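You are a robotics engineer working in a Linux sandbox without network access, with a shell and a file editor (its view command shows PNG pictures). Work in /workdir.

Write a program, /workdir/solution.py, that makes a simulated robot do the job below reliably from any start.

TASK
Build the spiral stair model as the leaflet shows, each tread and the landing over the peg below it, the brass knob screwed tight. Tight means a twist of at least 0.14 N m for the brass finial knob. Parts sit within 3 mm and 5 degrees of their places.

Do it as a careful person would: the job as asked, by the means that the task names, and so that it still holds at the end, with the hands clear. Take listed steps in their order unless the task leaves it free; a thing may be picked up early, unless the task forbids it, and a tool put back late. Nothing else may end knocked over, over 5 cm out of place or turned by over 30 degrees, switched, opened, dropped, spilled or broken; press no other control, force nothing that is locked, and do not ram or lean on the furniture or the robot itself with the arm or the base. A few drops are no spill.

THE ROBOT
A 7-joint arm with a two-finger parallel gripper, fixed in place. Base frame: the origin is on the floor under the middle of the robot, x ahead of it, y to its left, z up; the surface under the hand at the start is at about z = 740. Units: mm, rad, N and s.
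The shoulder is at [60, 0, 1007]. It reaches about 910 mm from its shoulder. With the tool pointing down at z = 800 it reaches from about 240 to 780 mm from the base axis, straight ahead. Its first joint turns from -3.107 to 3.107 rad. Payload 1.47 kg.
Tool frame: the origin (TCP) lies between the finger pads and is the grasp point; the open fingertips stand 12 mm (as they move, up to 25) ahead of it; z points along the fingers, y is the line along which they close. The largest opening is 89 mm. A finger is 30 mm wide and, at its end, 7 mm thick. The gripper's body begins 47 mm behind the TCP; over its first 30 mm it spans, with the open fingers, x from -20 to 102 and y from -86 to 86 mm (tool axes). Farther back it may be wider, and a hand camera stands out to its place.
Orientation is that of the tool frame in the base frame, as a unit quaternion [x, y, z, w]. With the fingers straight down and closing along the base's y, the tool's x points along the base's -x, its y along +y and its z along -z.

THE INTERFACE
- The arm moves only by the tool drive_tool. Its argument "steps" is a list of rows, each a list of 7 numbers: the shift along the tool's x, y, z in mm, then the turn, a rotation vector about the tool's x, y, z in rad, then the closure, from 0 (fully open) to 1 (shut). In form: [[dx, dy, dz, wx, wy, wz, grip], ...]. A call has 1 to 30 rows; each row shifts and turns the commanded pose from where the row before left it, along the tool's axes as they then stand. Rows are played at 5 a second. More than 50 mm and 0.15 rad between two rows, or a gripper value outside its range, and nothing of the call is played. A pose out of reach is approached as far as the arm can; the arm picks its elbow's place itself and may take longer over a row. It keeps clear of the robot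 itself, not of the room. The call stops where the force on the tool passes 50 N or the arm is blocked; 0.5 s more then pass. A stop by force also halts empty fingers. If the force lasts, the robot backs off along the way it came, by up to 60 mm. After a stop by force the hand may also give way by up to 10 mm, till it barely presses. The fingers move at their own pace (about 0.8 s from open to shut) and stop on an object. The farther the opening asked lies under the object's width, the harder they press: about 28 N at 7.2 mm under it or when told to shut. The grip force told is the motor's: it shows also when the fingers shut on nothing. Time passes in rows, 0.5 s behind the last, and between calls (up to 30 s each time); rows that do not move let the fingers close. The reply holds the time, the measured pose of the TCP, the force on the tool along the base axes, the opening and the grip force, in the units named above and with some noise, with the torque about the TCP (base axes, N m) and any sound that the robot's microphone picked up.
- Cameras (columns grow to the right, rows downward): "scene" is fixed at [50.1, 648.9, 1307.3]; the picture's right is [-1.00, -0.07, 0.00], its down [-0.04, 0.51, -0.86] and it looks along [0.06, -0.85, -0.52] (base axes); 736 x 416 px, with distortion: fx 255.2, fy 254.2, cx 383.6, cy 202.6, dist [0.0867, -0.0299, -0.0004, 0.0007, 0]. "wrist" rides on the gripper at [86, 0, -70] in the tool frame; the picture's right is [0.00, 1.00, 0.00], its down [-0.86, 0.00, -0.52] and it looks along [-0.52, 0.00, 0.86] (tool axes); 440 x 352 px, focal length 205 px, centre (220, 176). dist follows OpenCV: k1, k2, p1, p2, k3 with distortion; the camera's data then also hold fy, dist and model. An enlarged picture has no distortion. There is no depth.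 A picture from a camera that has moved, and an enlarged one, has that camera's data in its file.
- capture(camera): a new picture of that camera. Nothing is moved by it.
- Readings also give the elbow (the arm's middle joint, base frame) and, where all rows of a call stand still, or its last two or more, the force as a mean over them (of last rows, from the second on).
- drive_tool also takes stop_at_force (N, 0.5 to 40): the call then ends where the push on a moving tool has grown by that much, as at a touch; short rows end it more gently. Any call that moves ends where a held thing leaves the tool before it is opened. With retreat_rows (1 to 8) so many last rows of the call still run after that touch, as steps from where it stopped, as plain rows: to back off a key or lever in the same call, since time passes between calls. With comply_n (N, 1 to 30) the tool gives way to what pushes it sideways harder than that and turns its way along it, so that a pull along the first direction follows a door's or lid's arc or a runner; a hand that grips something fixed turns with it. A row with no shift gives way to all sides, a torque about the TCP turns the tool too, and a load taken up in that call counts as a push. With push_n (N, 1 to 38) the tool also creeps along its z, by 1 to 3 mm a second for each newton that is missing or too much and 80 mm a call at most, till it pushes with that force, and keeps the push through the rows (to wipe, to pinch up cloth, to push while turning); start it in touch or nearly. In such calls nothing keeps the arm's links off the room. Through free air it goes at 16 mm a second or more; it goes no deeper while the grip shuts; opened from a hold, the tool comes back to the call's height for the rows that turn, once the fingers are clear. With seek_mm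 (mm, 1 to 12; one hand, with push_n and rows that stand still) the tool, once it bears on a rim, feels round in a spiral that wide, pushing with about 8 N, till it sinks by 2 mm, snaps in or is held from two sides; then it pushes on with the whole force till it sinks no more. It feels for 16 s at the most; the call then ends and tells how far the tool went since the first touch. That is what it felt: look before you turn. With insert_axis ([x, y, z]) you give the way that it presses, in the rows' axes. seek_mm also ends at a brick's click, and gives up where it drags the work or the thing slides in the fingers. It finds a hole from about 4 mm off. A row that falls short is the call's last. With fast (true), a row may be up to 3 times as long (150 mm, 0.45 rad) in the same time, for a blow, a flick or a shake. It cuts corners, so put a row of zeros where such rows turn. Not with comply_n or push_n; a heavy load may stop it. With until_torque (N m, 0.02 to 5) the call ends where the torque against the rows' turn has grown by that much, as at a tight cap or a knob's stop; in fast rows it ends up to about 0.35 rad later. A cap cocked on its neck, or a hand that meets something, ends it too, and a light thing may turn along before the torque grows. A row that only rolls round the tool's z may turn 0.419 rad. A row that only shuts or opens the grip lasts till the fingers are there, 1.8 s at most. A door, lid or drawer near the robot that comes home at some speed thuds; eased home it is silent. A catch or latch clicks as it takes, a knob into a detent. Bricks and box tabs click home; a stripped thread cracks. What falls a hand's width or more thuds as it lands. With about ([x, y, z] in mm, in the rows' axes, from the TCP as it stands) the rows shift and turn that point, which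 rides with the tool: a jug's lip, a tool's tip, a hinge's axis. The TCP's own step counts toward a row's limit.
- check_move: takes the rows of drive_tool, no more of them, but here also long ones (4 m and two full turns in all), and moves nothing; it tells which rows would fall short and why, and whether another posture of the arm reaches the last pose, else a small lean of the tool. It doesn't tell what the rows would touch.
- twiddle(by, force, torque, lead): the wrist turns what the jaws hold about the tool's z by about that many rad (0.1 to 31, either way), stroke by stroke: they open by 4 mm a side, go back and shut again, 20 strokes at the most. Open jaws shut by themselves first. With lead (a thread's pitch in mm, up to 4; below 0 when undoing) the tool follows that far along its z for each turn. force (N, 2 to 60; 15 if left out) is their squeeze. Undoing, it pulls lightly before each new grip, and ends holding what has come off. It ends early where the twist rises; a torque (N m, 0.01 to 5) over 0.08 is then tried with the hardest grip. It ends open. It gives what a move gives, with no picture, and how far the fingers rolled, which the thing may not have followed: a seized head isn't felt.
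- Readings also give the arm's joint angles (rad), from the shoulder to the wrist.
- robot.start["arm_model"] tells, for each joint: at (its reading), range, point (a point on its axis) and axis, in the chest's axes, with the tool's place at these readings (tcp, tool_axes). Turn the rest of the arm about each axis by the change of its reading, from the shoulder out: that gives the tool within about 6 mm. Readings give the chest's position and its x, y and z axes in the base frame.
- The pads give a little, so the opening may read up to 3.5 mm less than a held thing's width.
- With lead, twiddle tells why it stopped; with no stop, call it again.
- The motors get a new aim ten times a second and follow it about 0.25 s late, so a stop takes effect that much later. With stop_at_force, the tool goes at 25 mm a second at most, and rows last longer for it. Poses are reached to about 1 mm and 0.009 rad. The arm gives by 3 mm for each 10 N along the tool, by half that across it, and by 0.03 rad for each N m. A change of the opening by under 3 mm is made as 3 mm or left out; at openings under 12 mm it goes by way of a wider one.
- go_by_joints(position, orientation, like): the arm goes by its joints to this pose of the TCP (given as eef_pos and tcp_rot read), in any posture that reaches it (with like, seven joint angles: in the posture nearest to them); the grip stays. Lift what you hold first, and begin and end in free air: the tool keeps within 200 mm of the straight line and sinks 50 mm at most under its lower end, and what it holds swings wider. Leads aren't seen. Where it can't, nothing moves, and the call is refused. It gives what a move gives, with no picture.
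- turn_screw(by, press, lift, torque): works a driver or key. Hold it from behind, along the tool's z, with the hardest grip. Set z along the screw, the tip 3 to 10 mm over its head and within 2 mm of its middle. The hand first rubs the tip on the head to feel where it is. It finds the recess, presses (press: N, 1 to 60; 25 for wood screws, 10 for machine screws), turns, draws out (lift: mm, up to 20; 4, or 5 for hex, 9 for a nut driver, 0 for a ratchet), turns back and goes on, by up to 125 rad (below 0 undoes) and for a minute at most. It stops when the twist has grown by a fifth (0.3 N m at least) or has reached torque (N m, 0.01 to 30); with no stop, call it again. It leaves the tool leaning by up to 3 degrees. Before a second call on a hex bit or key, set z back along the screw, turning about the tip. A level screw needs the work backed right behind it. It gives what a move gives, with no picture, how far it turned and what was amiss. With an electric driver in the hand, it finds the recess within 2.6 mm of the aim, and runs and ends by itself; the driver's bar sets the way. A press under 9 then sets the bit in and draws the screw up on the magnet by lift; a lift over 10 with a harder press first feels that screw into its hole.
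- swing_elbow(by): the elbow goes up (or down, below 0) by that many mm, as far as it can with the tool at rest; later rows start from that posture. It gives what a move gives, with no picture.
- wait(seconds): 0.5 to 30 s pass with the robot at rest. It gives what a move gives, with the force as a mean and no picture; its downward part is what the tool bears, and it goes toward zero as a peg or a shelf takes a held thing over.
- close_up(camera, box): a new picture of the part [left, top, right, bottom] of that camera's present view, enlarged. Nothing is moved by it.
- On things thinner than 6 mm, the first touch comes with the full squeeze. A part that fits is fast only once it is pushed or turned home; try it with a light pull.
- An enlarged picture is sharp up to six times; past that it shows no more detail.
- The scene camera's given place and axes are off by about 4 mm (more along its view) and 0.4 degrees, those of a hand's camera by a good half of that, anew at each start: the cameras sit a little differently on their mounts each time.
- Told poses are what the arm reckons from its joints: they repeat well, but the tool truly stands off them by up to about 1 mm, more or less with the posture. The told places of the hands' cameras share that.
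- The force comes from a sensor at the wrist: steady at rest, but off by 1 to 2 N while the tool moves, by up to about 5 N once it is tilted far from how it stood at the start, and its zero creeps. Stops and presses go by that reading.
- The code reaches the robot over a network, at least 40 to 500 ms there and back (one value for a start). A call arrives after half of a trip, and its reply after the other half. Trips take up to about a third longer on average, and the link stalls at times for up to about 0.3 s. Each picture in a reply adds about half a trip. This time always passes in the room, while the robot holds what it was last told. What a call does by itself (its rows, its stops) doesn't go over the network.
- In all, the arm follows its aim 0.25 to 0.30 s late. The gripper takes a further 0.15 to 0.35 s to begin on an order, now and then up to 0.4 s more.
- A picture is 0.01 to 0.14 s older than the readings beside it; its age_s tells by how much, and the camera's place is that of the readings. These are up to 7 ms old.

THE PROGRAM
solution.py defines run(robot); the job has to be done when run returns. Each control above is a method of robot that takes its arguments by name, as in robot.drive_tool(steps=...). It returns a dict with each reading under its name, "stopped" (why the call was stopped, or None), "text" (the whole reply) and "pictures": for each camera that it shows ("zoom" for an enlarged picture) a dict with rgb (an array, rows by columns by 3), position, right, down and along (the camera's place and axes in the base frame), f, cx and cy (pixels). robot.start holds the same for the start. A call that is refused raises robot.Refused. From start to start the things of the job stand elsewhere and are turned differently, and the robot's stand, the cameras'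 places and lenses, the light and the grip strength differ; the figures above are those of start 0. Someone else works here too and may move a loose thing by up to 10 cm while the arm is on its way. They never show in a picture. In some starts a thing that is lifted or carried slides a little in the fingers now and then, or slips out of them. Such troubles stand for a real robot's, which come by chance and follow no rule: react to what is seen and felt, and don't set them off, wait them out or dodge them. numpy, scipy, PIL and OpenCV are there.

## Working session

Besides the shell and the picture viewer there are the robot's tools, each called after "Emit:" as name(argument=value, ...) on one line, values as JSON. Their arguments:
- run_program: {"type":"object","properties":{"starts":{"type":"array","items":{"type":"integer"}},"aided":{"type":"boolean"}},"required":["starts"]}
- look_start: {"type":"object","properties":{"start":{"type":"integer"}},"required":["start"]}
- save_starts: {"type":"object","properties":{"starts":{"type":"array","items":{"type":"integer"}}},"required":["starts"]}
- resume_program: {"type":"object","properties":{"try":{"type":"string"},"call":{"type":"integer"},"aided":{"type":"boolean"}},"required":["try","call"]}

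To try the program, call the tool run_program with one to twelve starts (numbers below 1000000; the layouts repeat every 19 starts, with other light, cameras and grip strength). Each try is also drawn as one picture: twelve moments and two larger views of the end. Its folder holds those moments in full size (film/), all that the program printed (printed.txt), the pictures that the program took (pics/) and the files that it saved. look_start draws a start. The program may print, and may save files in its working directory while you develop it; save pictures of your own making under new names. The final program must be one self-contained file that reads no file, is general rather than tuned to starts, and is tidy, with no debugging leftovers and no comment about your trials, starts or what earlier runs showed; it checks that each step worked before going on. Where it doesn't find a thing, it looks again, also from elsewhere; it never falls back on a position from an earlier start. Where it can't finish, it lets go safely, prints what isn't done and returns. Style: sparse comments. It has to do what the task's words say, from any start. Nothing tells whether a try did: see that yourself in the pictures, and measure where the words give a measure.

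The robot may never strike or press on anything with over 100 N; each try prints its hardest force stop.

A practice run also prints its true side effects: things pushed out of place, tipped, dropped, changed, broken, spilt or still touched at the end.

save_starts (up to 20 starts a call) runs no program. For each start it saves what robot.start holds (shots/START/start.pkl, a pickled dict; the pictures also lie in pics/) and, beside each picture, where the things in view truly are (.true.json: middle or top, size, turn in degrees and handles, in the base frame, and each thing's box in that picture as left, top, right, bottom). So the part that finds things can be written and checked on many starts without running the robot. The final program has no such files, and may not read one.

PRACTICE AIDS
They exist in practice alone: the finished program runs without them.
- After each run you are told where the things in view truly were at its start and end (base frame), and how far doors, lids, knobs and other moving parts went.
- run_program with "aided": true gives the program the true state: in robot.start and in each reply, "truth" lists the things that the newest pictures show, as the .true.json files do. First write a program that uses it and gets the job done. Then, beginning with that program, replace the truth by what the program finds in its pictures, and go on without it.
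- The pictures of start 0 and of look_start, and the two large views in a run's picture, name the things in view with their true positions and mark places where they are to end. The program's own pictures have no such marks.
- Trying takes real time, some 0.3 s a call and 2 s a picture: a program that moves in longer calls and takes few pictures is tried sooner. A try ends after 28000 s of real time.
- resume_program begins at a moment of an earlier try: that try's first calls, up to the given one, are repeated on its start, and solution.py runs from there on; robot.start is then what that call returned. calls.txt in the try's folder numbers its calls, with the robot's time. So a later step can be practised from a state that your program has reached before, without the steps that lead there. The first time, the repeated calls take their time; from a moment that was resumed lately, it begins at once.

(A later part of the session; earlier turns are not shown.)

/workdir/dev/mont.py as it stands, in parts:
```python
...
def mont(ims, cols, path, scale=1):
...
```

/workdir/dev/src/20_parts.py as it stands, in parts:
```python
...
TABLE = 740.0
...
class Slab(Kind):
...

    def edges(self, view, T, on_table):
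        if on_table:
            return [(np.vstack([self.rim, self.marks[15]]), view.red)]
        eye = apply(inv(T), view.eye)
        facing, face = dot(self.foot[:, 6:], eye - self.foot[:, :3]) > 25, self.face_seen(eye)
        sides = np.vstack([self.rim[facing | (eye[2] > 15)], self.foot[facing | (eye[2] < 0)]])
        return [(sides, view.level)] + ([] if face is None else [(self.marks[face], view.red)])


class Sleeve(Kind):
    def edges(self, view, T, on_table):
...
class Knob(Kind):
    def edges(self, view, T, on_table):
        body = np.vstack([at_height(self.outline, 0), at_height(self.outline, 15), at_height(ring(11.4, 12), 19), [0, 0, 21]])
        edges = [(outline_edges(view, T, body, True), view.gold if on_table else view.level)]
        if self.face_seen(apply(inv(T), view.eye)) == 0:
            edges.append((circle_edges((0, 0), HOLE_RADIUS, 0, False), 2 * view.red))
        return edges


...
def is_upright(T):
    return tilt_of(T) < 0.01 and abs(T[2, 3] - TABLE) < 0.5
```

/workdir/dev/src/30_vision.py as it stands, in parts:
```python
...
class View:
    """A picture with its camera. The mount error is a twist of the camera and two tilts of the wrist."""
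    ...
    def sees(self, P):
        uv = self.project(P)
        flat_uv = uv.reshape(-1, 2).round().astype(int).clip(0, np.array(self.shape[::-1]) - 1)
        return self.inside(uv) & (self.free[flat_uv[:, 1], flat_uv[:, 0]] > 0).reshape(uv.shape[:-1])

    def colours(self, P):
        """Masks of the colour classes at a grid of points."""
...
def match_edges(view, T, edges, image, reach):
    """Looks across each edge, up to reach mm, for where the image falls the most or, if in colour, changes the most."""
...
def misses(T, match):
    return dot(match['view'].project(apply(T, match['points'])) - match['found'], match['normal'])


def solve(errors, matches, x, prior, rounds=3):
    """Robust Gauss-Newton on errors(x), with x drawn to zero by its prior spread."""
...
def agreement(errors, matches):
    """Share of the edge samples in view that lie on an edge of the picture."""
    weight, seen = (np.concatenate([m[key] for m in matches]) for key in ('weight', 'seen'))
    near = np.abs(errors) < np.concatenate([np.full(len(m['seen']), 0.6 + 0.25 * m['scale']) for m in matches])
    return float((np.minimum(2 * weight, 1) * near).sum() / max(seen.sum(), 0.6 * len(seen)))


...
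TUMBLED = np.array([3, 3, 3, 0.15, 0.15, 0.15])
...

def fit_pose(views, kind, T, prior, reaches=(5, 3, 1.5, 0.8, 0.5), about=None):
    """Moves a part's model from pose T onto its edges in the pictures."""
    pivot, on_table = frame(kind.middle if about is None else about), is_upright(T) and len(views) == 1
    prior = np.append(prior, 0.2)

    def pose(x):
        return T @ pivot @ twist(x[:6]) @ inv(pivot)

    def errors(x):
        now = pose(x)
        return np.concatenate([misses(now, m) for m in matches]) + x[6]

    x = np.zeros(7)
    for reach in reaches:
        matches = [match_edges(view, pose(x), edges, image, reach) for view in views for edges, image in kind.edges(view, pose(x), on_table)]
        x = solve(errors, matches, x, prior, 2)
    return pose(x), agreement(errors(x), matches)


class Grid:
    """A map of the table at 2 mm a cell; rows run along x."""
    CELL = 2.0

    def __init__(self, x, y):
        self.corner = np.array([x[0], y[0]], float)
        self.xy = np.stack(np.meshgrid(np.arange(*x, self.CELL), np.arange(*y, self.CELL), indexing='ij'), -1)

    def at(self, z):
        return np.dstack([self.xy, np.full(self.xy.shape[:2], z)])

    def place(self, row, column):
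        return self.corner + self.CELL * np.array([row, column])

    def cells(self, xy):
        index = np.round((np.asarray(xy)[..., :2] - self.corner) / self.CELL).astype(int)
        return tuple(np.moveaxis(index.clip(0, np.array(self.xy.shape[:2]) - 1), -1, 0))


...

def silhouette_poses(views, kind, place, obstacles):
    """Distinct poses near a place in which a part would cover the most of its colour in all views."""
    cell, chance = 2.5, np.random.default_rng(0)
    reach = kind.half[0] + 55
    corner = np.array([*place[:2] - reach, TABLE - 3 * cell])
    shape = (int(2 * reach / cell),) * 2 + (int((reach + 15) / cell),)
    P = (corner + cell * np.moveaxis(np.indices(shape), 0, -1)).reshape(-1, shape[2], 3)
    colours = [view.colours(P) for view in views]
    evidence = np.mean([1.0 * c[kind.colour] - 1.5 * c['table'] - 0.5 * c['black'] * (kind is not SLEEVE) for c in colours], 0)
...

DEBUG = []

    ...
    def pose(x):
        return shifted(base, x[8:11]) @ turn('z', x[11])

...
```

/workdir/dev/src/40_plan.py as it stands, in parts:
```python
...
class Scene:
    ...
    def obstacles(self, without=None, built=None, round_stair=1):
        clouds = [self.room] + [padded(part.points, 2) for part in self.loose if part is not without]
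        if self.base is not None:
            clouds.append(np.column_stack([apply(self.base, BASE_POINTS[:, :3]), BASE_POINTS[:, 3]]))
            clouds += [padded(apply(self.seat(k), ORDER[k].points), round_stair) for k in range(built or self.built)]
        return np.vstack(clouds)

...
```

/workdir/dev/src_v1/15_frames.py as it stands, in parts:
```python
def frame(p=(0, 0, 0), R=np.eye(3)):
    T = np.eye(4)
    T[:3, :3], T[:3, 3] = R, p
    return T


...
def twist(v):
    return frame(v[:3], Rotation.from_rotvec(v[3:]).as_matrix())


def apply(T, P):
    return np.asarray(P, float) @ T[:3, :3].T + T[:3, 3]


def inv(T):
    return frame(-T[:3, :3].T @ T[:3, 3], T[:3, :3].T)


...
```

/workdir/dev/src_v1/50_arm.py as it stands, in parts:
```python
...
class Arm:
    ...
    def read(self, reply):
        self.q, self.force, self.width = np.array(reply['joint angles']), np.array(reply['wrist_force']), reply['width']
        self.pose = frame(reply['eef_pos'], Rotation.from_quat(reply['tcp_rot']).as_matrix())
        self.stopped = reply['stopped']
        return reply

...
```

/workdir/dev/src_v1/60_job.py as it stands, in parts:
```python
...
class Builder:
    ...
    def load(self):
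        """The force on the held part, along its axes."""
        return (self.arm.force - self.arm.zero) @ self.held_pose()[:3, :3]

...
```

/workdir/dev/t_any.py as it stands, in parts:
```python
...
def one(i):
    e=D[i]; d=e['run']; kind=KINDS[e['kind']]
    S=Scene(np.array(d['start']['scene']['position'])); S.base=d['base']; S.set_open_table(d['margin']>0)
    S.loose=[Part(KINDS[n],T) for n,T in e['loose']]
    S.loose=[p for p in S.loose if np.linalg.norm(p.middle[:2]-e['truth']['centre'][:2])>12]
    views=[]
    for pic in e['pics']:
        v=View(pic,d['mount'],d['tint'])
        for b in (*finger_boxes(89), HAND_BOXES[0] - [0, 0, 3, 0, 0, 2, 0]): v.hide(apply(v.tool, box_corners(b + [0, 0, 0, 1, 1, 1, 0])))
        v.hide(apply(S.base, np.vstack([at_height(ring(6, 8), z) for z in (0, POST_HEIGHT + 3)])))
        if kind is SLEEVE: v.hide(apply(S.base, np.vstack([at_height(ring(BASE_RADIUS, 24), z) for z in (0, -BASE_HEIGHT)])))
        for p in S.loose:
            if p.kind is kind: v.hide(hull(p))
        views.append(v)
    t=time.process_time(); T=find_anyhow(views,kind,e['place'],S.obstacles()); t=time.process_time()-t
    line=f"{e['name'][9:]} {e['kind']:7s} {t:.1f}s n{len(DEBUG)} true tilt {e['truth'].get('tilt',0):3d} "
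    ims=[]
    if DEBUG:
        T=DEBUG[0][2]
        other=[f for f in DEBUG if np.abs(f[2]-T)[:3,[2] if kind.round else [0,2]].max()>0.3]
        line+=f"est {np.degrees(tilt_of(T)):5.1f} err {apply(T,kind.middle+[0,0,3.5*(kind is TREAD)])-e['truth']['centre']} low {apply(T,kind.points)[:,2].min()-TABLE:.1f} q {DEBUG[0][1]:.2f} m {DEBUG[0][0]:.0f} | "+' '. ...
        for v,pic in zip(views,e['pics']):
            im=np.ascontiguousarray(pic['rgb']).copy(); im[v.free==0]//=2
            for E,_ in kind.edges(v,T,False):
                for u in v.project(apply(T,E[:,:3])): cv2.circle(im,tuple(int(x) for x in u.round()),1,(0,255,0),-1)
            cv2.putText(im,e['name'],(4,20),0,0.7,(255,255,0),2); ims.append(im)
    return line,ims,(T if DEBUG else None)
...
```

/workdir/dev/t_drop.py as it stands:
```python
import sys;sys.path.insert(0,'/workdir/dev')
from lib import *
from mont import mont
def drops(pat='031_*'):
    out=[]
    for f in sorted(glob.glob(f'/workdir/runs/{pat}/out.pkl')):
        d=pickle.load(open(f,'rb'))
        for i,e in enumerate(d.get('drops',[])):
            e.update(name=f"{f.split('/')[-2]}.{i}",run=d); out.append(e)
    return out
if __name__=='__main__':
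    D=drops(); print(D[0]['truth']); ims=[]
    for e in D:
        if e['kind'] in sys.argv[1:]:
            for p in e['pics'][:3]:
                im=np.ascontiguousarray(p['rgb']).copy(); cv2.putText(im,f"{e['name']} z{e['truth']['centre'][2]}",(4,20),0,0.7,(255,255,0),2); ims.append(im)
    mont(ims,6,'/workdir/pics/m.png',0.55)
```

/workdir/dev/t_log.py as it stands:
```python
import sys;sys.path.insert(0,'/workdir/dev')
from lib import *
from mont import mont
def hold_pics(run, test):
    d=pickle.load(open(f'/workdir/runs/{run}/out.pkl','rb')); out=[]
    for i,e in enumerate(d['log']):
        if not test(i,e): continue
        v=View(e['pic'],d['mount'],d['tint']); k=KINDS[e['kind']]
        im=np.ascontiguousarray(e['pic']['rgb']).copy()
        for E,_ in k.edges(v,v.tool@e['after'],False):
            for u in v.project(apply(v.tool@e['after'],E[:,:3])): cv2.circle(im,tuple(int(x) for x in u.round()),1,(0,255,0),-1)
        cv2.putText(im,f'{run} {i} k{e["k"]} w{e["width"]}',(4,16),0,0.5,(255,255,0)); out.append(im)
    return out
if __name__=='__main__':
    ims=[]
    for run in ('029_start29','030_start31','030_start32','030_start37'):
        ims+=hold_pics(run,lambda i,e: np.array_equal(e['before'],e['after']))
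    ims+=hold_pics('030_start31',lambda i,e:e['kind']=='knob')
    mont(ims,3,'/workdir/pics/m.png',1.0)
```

View /workdir/pics/m.png

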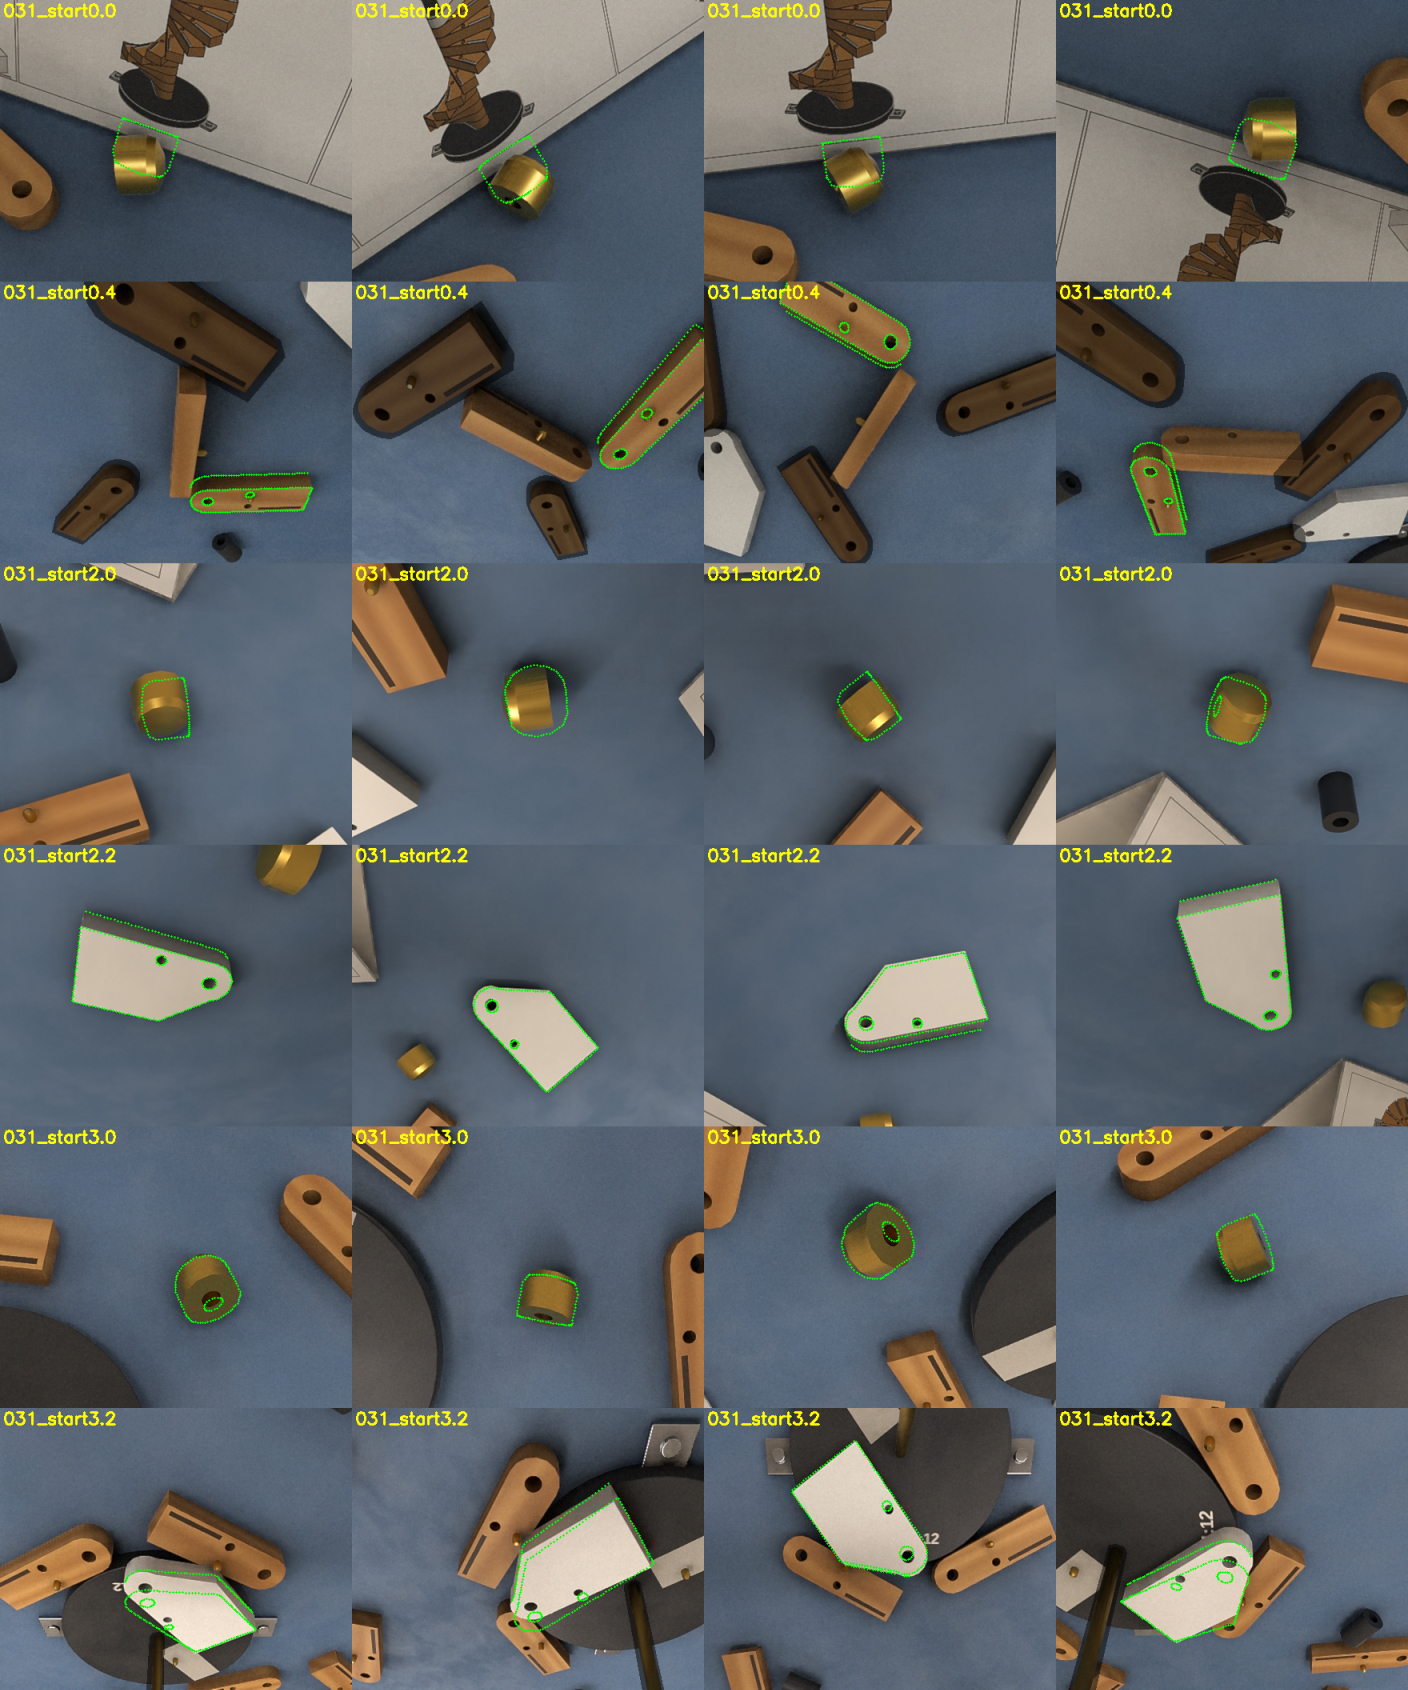

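```bash
cd /workdir; cat > dev/t_mask.py <<'E'
import sys;sys.path.insert(0,'/workdir/dev')
from t_drop import *
ims=[]
for e in drops():
    if e['name'][9:] in sys.argv[1:]:
        for pic in e['pics'][:3]:
            v=View(pic,e['run']['mount'],e['run']['tint'])
            uv=np.stack(np.meshgrid(np.arange(440),np.arange(352)),-1).astype(float)
            P=v.eye+200*np.dstack([(uv-v.centre)/v.f,np.ones((352,440))])@v.pose[:3,:3].T
            c=v.colours(P); im=np.full((352,440,3),128,np.uint8)
            for n,col in dict(table=(0,0,200),wood=(200,80,0),white=(255,255,255),brass=(255,255,0),black=(0,0,0)).items(): im[c[n]]=col
            ims+=[np.ascontiguousarray(pic['rgb']),im]
mont(ims,6,'/workdir/pics/m.png',0.55)
E
python dev/t_mask.py 0.0 2.0 3.0 3.2 2.3 5.0 2.1
```

```text
(no output)
```

View /workdir/pics/m.png

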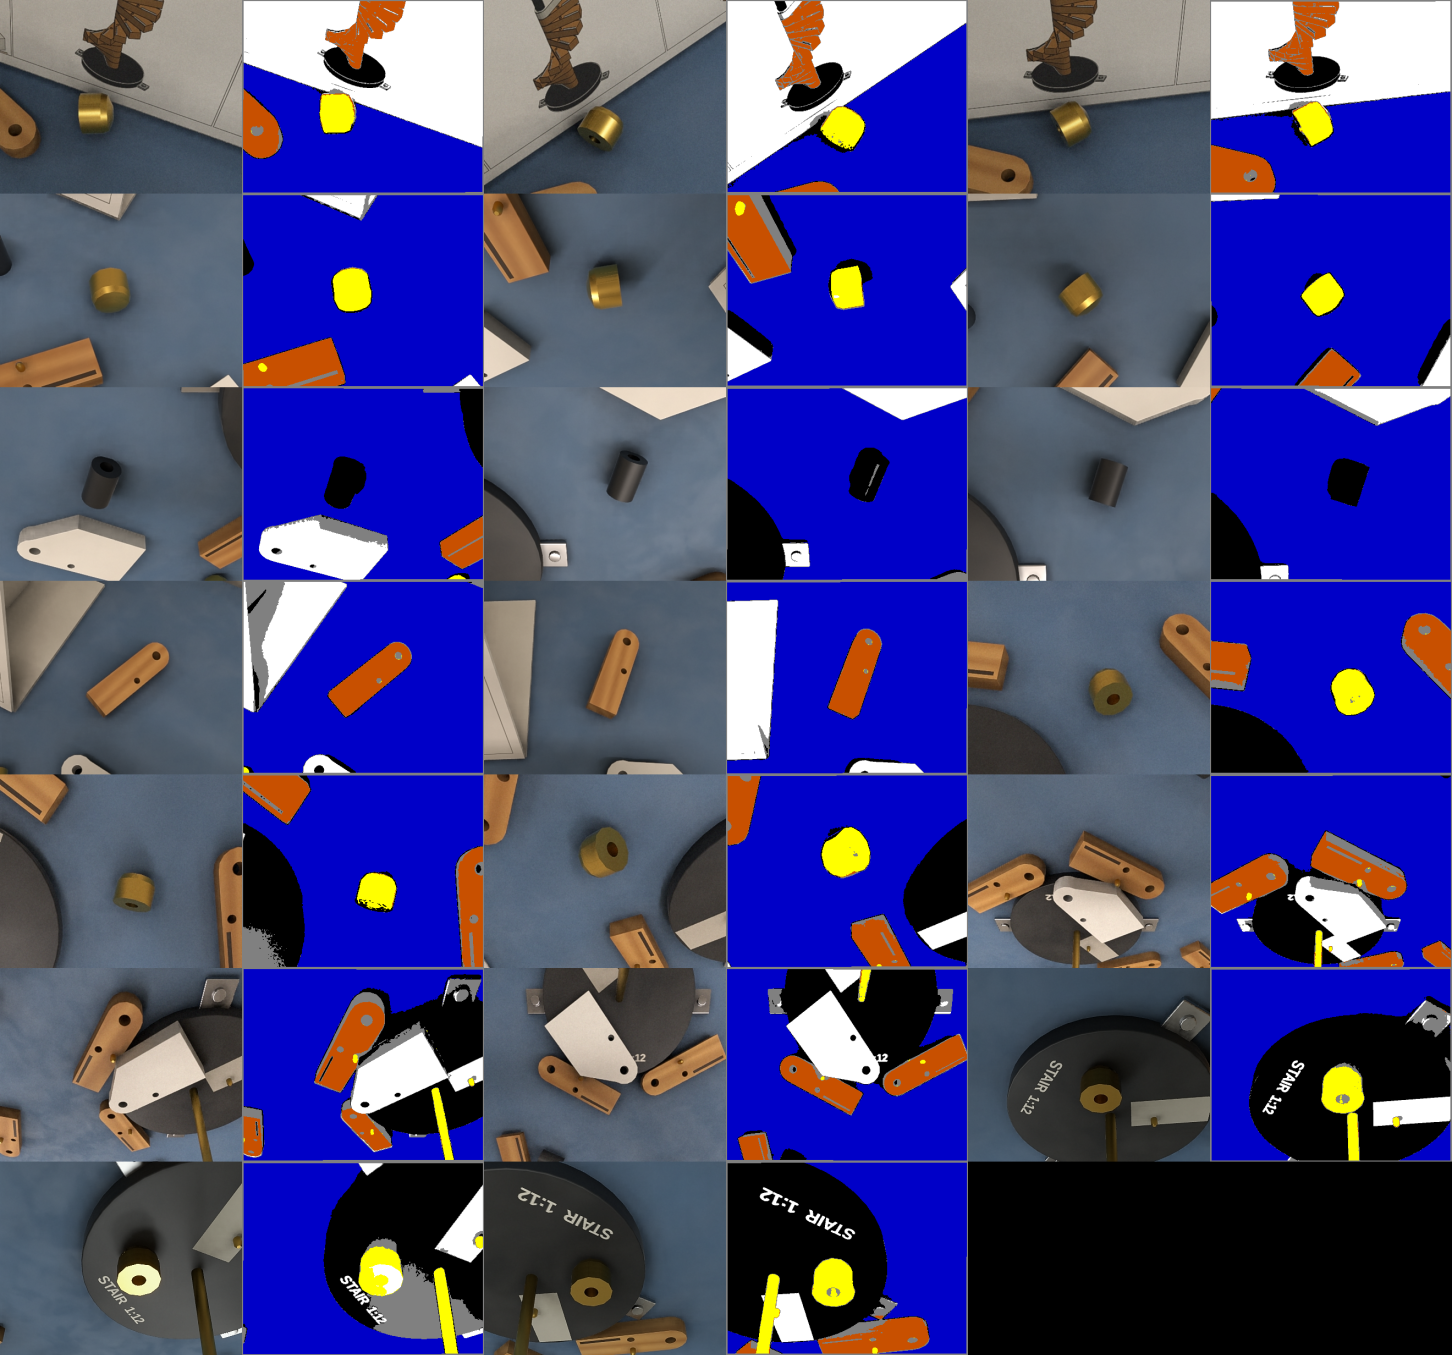

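```bash
cd /workdir; python - <<'E'
p='dev/src/20_parts.py'; s=open(p).read()
s=s.replace("def edges(self, view, T, on_table):","def edges(self, view, T):").replace("        if on_table:\n            return [(np.vstack([self.rim","        if is_upright(T):\n            return [(np.vstack([self.rim")
s=s.replace("view.gold if on_table else view.level","view.gold if T[2, 3] < TABLE + 45 else view.level")
open(p,'w').write(s)
p='dev/src/30_vision.py'; s=open(p).read()
a=s.index('def fit_pose'); b=s.index('class Grid')
s=s[:a]+'''def fit_pose(views, kind, T, prior, reaches=(5, 3, 1.5, 0.8, 0.5), about=None):
    """Moves a part's model from pose T onto its edges in the pictures, which may be a little off against each other."""
    pivot = frame(kind.middle if about is None else about)
    prior = np.array([*prior, 0.2, *[0.5] * 2 * len(views) * (len(views) > 1)])

    def pose(x):
        return T @ pivot @ twist(x[:6]) @ inv(pivot)

    def errors(x):
        now, offsets = pose(x), np.append(x[7:], [0, 0]).reshape(-1, 2)
        return np.concatenate([misses(now, m) + m['scale'] * m['normal'] @ offsets[views.index(m['view'])] for m in matches]) + x[6]

    x = np.zeros(len(prior))
    for reach in reaches:
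        matches = [match_edges(view, pose(x), edges, image, reach) for view in views for edges, image in kind.edges(view, pose(x))]
        x = solve(errors, matches, x, prior, 2)
    return pose(x), agreement(errors(x), matches)


'''+s[b:]
a=s.index('def silhouette_poses'); b=s.index('DEBUG = []')
s=s[:a]+'''def colour_evidence(views, kind, P, obstacles):
    """How much the views speak for a part's being at each of the points."""
    colours = [view.colours(P) for view in views]
    others = [name for name in ('wood', 'white', 'brass') if name != kind.colour]
    evidence = np.mean([1.5 * c[kind.colour] - 0.5 * c['black'] - c['table'] - sum(0.7 * c[name] for name in others) for c in colours], 0)
    blocked = (P[..., 2] < TABLE - 1) | (cKDTree(obstacles[:, :3]).query(P, distance_upper_bound=3)[0] < 3)
    return evidence - 1.5 * blocked - 0.005 * (P[..., 2] - TABLE)


def silhouette_poses(views, kind, place, obstacles):
    """Distinct poses near a place in which a part would cover the most of its colour in all views."""
    cell, reach, count, chance = 2.5, kind.half[0] + 55, 1500, np.random.default_rng(0)
    corner, shape = np.array([*place[:2] - reach, TABLE - 3 * cell]), np.array([2 * reach, 2 * reach, reach + 15]) // cell
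    P = corner + cell * np.moveaxis(np.indices(shape.astype(int)), 0, -1)
    evidence = gaussian_filter(colour_evidence(views, kind, P.reshape(-1, *P.shape[2:]), obstacles).reshape(P.shape[:3]), 0.7)
    body = 0.9 * (kind.points - kind.middle)[::len(kind.points) // 70]

    def score(p, R):
        index = np.round((p[:, None] + body @ R.inv().as_matrix() - corner) / cell).clip(0, shape - 1).astype(int)
        return evidence[tuple(np.moveaxis(index, -1, 0))].mean(1) - 0.02 * np.maximum(np.linalg.norm((p - place)[:, :2], axis=1) - 45, 0)

    p = P.reshape(-1, 3)[chance.choice(np.argsort(gaussian_filter(evidence, 2), None)[-3000:], count)]
    R = Rotation.from_quat(chance.normal(size=(count, 4)))
    best = score(p, R)
    for step in np.geomspace(8, 0.7, 90):
        moved = p + chance.normal(0, step / 2, (count, 3))
        turned = Rotation.from_rotvec(chance.normal(0, step / 50, (count, 3))) * R
        scores = score(moved, turned)
        better = scores[:, None] > best[:, None]
        p, R, best = np.where(better, moved, p), Rotation.from_quat(np.where(better, turned.as_quat(), R.as_quat())), np.maximum(scores, best)
    poses, axes = [], [2] if kind.round else [0, 2]
    for k in np.argsort(-best)[:np.sum(best > max(best.max() - 0.4, 0.15))]:
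        T = frame(p[k], R[k].as_matrix()) @ frame(-kind.middle)
        if len(poses) < 24 and all(np.linalg.norm(apply(other, kind.middle) - p[k]) > 15 or np.linalg.norm((other - T)[:3, axes]) > 0.5 for other in poses):
            poses.append(T)
    return poses


def find_anyhow(views, kind, place, obstacles):
    """Pose of a part that lies near a place in any attitude, or None."""
    def merit(fit):
        pose, quality = fit
        seen = sum(view.sees(apply(pose, edges[:, :3])).sum() for view in views for edges, _ in kind.edges(view, pose))
        return seen * (quality - 0.4) * (apply(pose, kind.vertices)[:, 2].min() > TABLE - 4.5)

    fits = [fit_pose(views, kind, T, TUMBLED, (6, 4, 2.5, 1.5)) for T in silhouette_poses(views, kind, place, obstacles)]
    fits = [fit_pose(views, kind, T, TUMBLED, (2, 1.5, 1)) for T, _ in sorted(fits, key=merit)[-5:]]
    DEBUG[:] = sorted(((merit(f), f[1], f[0]) for f in fits), key=lambda f: -f[0])
    best = max(fits, key=merit, default=None)
    return best[0] if best and best[1] > 0.55 and merit(best) > 25 else None


'''+s[b:]
open(p,'w').write(s)
E
sed -i 's/kind.edges(v,T,False)/kind.edges(v,T)/' dev/t_any.py; sed -i 's/,False):/):/' dev/t_log.py; time OMP_NUM_THREADS=1 python dev/t_any.py
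```

```text
0.0 knob    2.0s n5 true tilt  86 est  84.2 err [ 1.24  0.66 -1.04] low -2.2 q 0.74 m 120 | 52/96 16/79
0.1 sleeve  1.6s n5 true tilt 180 est 179.9 err [ 0.75 -0.32  0.17] low 0.2 q 0.95 m 221 | 219/0 31/4
0.2 landing 2.2s n5 true tilt   0 est   0.1 err [ 0.74 -0.19  0.55] low -0.0 q 1.00 m 413 | -0/103 -0/59
0.3 tread   2.2s n5 true tilt   0 est   0.7 err [ 1.12 -0.13 -0.43] low -0.7 q 0.99 m 589 | 422/179 230/179
0.4 tread   2.0s n5 true tilt  90 est  89.8 err [ 0.97 -0.12 -0.41] low -0.5 q 0.93 m 407 | 333/90 332/90
0.5 tread   2.3s n5 true tilt   0 est   0.2 err [ 0.74 -0.27 -0.15] low -0.2 q 1.00 m 490 | 394/180 394/180
0.6 tread   1.8s n5 true tilt  90 est  90.4 err [ 0.34 -0.4  -0.52] low -0.7 q 0.94 m 424 | 344/89 343/89
0.7 tread   2.2s n5 true tilt   0 est   0.3 err [0.17 0.07 0.1 ] low -0.0 q 1.00 m 489 | 401/180 401/180
1.0 knob    2.1s n5 true tilt 180 est 179.7 err [-0.37 -0.45  1.15] low 0.6 q 0.88 m 186 | 
1.1 sleeve  2.2s n5 true tilt  90 est  90.2 err [-0.71 -0.6   0.59] low 14.5 q 0.80 m 153 | 152/90 147/90
1.2 landing 2.4s n5 true tilt  20 est  19.7 err [-0.24 -0.46  0.92] low 0.5 q 1.00 m 517 | 0/160 -0/103
1.3 tread   2.5s n5 true tilt 161 est 161.3 err [-0.58  0.11  0.67] low -0.3 q 0.88 m 351 | 216/19 118/19
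1.4 tread   2.6s n5 true tilt 161 est 160.4 err [-0.26 -0.07  0.79] low -0.0 q 0.99 m 458 | 315/20 149/160
1.5 tread   2.5s n5 true tilt   0 est 179.6 err [ 0.17 -0.61 -6.59] low -6.7 q 0.64 m 174 | 133/0 -0/51
1.6 tread   2.6s n5 true tilt 101 est 100.6 err [-0.48 -1.    0.64] low 0.7 q 0.93 m 278 | 263/79 263/79
2.0 knob    1.8s n5 true tilt  86 est  85.8 err [-1.08  1.68 -0.24] low -1.2 q 0.64 m 76 | 15/23 9/93
2.1 sleeve  2.2s n5 true tilt  90 est  89.6 err [-0.68  1.7  -0.2 ] low -1.3 q 0.83 m 152 | 151/90 141/90
2.2 landing 2.2s n5 true tilt   0 est   0.2 err [-1.09  1.05  0.58] low -0.1 q 1.00 m 412 | 49/180 -0/45
2.3 tread   1.7s n5 true tilt 161 est 161.3 err [-1.21  2.78  3.85] low 2.9 q 0.66 m 87 | 53/19 51/19
2.4 tread   2.3s n5 true tilt  90 est  90.2 err [-0.95  0.96  0.2 ] low -0.0 q 0.67 m 238 | 151/89 62/87
2.5 tread   2.8s n5 true tilt   0 est   0.3 err [-0.62  0.8   0.51] low 0.4 q 0.99 m 432 | 280/180 280/180
2.6 tread   2.6s n5 true tilt  90 est  90.1 err [-1.89  1.31 -0.23] low -0.5 q 0.96 m 451 | 370/90 369/90
3.0 knob    1.8s n5 true tilt 110 est 109.5 err [0.49 1.68 0.19] low -1.9 q 0.90 m 199 | 86/72 67/58
3.1 sleeve  2.1s n5 true tilt  90 est  90.2 err [0.53 0.48 0.41] low -0.6 q 0.79 m 151 | 151/90 134/90
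3.2 landing 2.1s n5 true tilt   1 est   1.2 err [0.85 0.99 0.78] low 14.7 q 0.99 m 509 | -0/83 -0/105
3.3 tread   2.5s n5 true tilt 161 est 160.7 err [1.22 1.06 0.59] low -0.3 q 0.99 m 458 | 327/19 146/161
3.4 tread   2.2s n5 true tilt   0 est   0.1 err [0.23 1.21 0.59] low 0.5 q 0.97 m 532 | 385/180 385/180
3.5 tread   2.2s n5 true tilt 167 est 166.6 err [0.67 0.53 0.39] low 0.2 q 0.99 m 288 | 155/13 107/13
4.0 knob    1.8s n5 true tilt 180 est 179.0 err [ 0.43 -0.77  1.46] low 0.7 q 0.95 m 225 | 149/2
4.2 tread   2.1s n5 true tilt   0 est   0.2 err [ 0.15 -1.08  0.45] low 0.3 q 1.00 m 490 | 404/180 202/180
4.3 tread   2.2s n5 true tilt 161 est 160.8 err [ 0.42 -0.66  0.64] low -0.3 q 0.97 m 402 | 260/19 129/19
4.4 tread   2.2s n5 true tilt   0 est   0.5 err [-0.11 -0.97  0.28] low 0.1 q 1.00 m 489 | 398/180 187/180
4.5 tread   2.0s n5 true tilt 102 est 101.8 err [ 0.85 -1.35 -0.76] low -0.3 q 0.92 m 391 | 338/78 338/78
5.0 knob    1.8s n5 true tilt 180 est 179.2 err [-0.35 -0.3   0.61] low 13.9 q 0.77 m 142 | 58/9 54/1
5.1 sleeve  1.7s n5 true tilt  90 est  89.9 err [-0.16  0.35  0.39] low -0.6 q 0.88 m 169 | 168/90 167/90
5.2 landing 2.2s n5 true tilt 180 est 179.7 err [0.28 0.3  0.56] low -0.1 q 0.98 m 518 | 35/0 -0/58
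5.3 tread   2.1s n5 true tilt  90 est  89.4 err [ 0.22  0.44 -0.42] low -0.7 q 0.96 m 446 | 364/91 364/91
5.4 tread   2.1s n5 true tilt 161 est 160.8 err [-0.74 -0.17  0.15] low -0.7 q 0.98 m 480 | 344/19 164/161
5.5 tread   2.2s n5 true tilt 161 est 160.8 err [-0.23 -0.13  0.22] low -0.7 q 0.97 m 469 | 332/19 155/161
5.6 tread   2.3s n5 true tilt   0 est   0.3 err [0.   0.15 0.09] low -0.0 q 1.00 m 490 | 412/180 212/180
real	0m45.994s
user	1m27.535s
sys	0m1.219s
```

```bash
cd /workdir; sed -i 's/return tilt_of(T) < 0.01 and abs(T\[2, 3\] - TABLE) < 0.5/return tilt_of(T) < 1e-3 and abs(T[2, 3] - TABLE) < 0.05/' dev/src/20_parts.py; sed -i 's/(apply(pose, kind.vertices)\[:, 2\].min() > TABLE - 4.5)/(apply(pose, kind.points)[:, 2].min() > TABLE - 4.5)/' dev/src/30_vision.py; sed -n '384,396p' runs/030_start37/calls.txt | cut -c1-200; python - <<'E'
import sys;sys.path.insert(0,'/workdir/dev')
from lib import *
from mont import mont
import t_any
d=pickle.load(open('/workdir/runs/030_start37/out.pkl','rb')); rgb=d['log'][20]['pic']['rgb']
fs=sorted(glob.glob('/workdir/runs/030_start37/pics/*.png'))
i=[i for i,f in enumerate(fs) if 'zoom' in f and np.array_equal(cv2.imread(f)[:,:,::-1],rgb)][0]
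ims=[cv2.imread(f)[:,:,::-1].copy() for f in fs[i-1:i+3]]; print(fs[i-1:i+3])
l,im2,_=t_any.one([e['name'][9:] for e in t_any.D].index('1.5')); print(l)
mont(ims+im2,4,'/workdir/pics/m.png',0.85)
E
```

```text
384 643.1 s go_by_joints
385 643.3 s capture
386 647.0 s drive_tool
387 649.1 s drive_tool
388 650.6 s drive_tool
389 650.8 s close_up
390 651.6 s capture
391 652.6 s go_by_joints
392 652.8 s capture
393 653.1 s capture
394 655.3 s drive_tool
395 657.3 s go_by_joints
396 662.1 s go_by_joints
['/workdir/runs/030_start37/pics/428_wrist.png', '/workdir/runs/030_start37/pics/432_zoom.png', '/workdir/runs/030_start37/pics/433_scene.png', '/workdir/runs/030_start37/pics/435_scene.png']
1.5 tread   2.0s n5 true tilt   0 est   0.3 err [ 0.08 -0.59  0.34] low 0.2 q 0.54 m 135 | -0/71 -0/51
```

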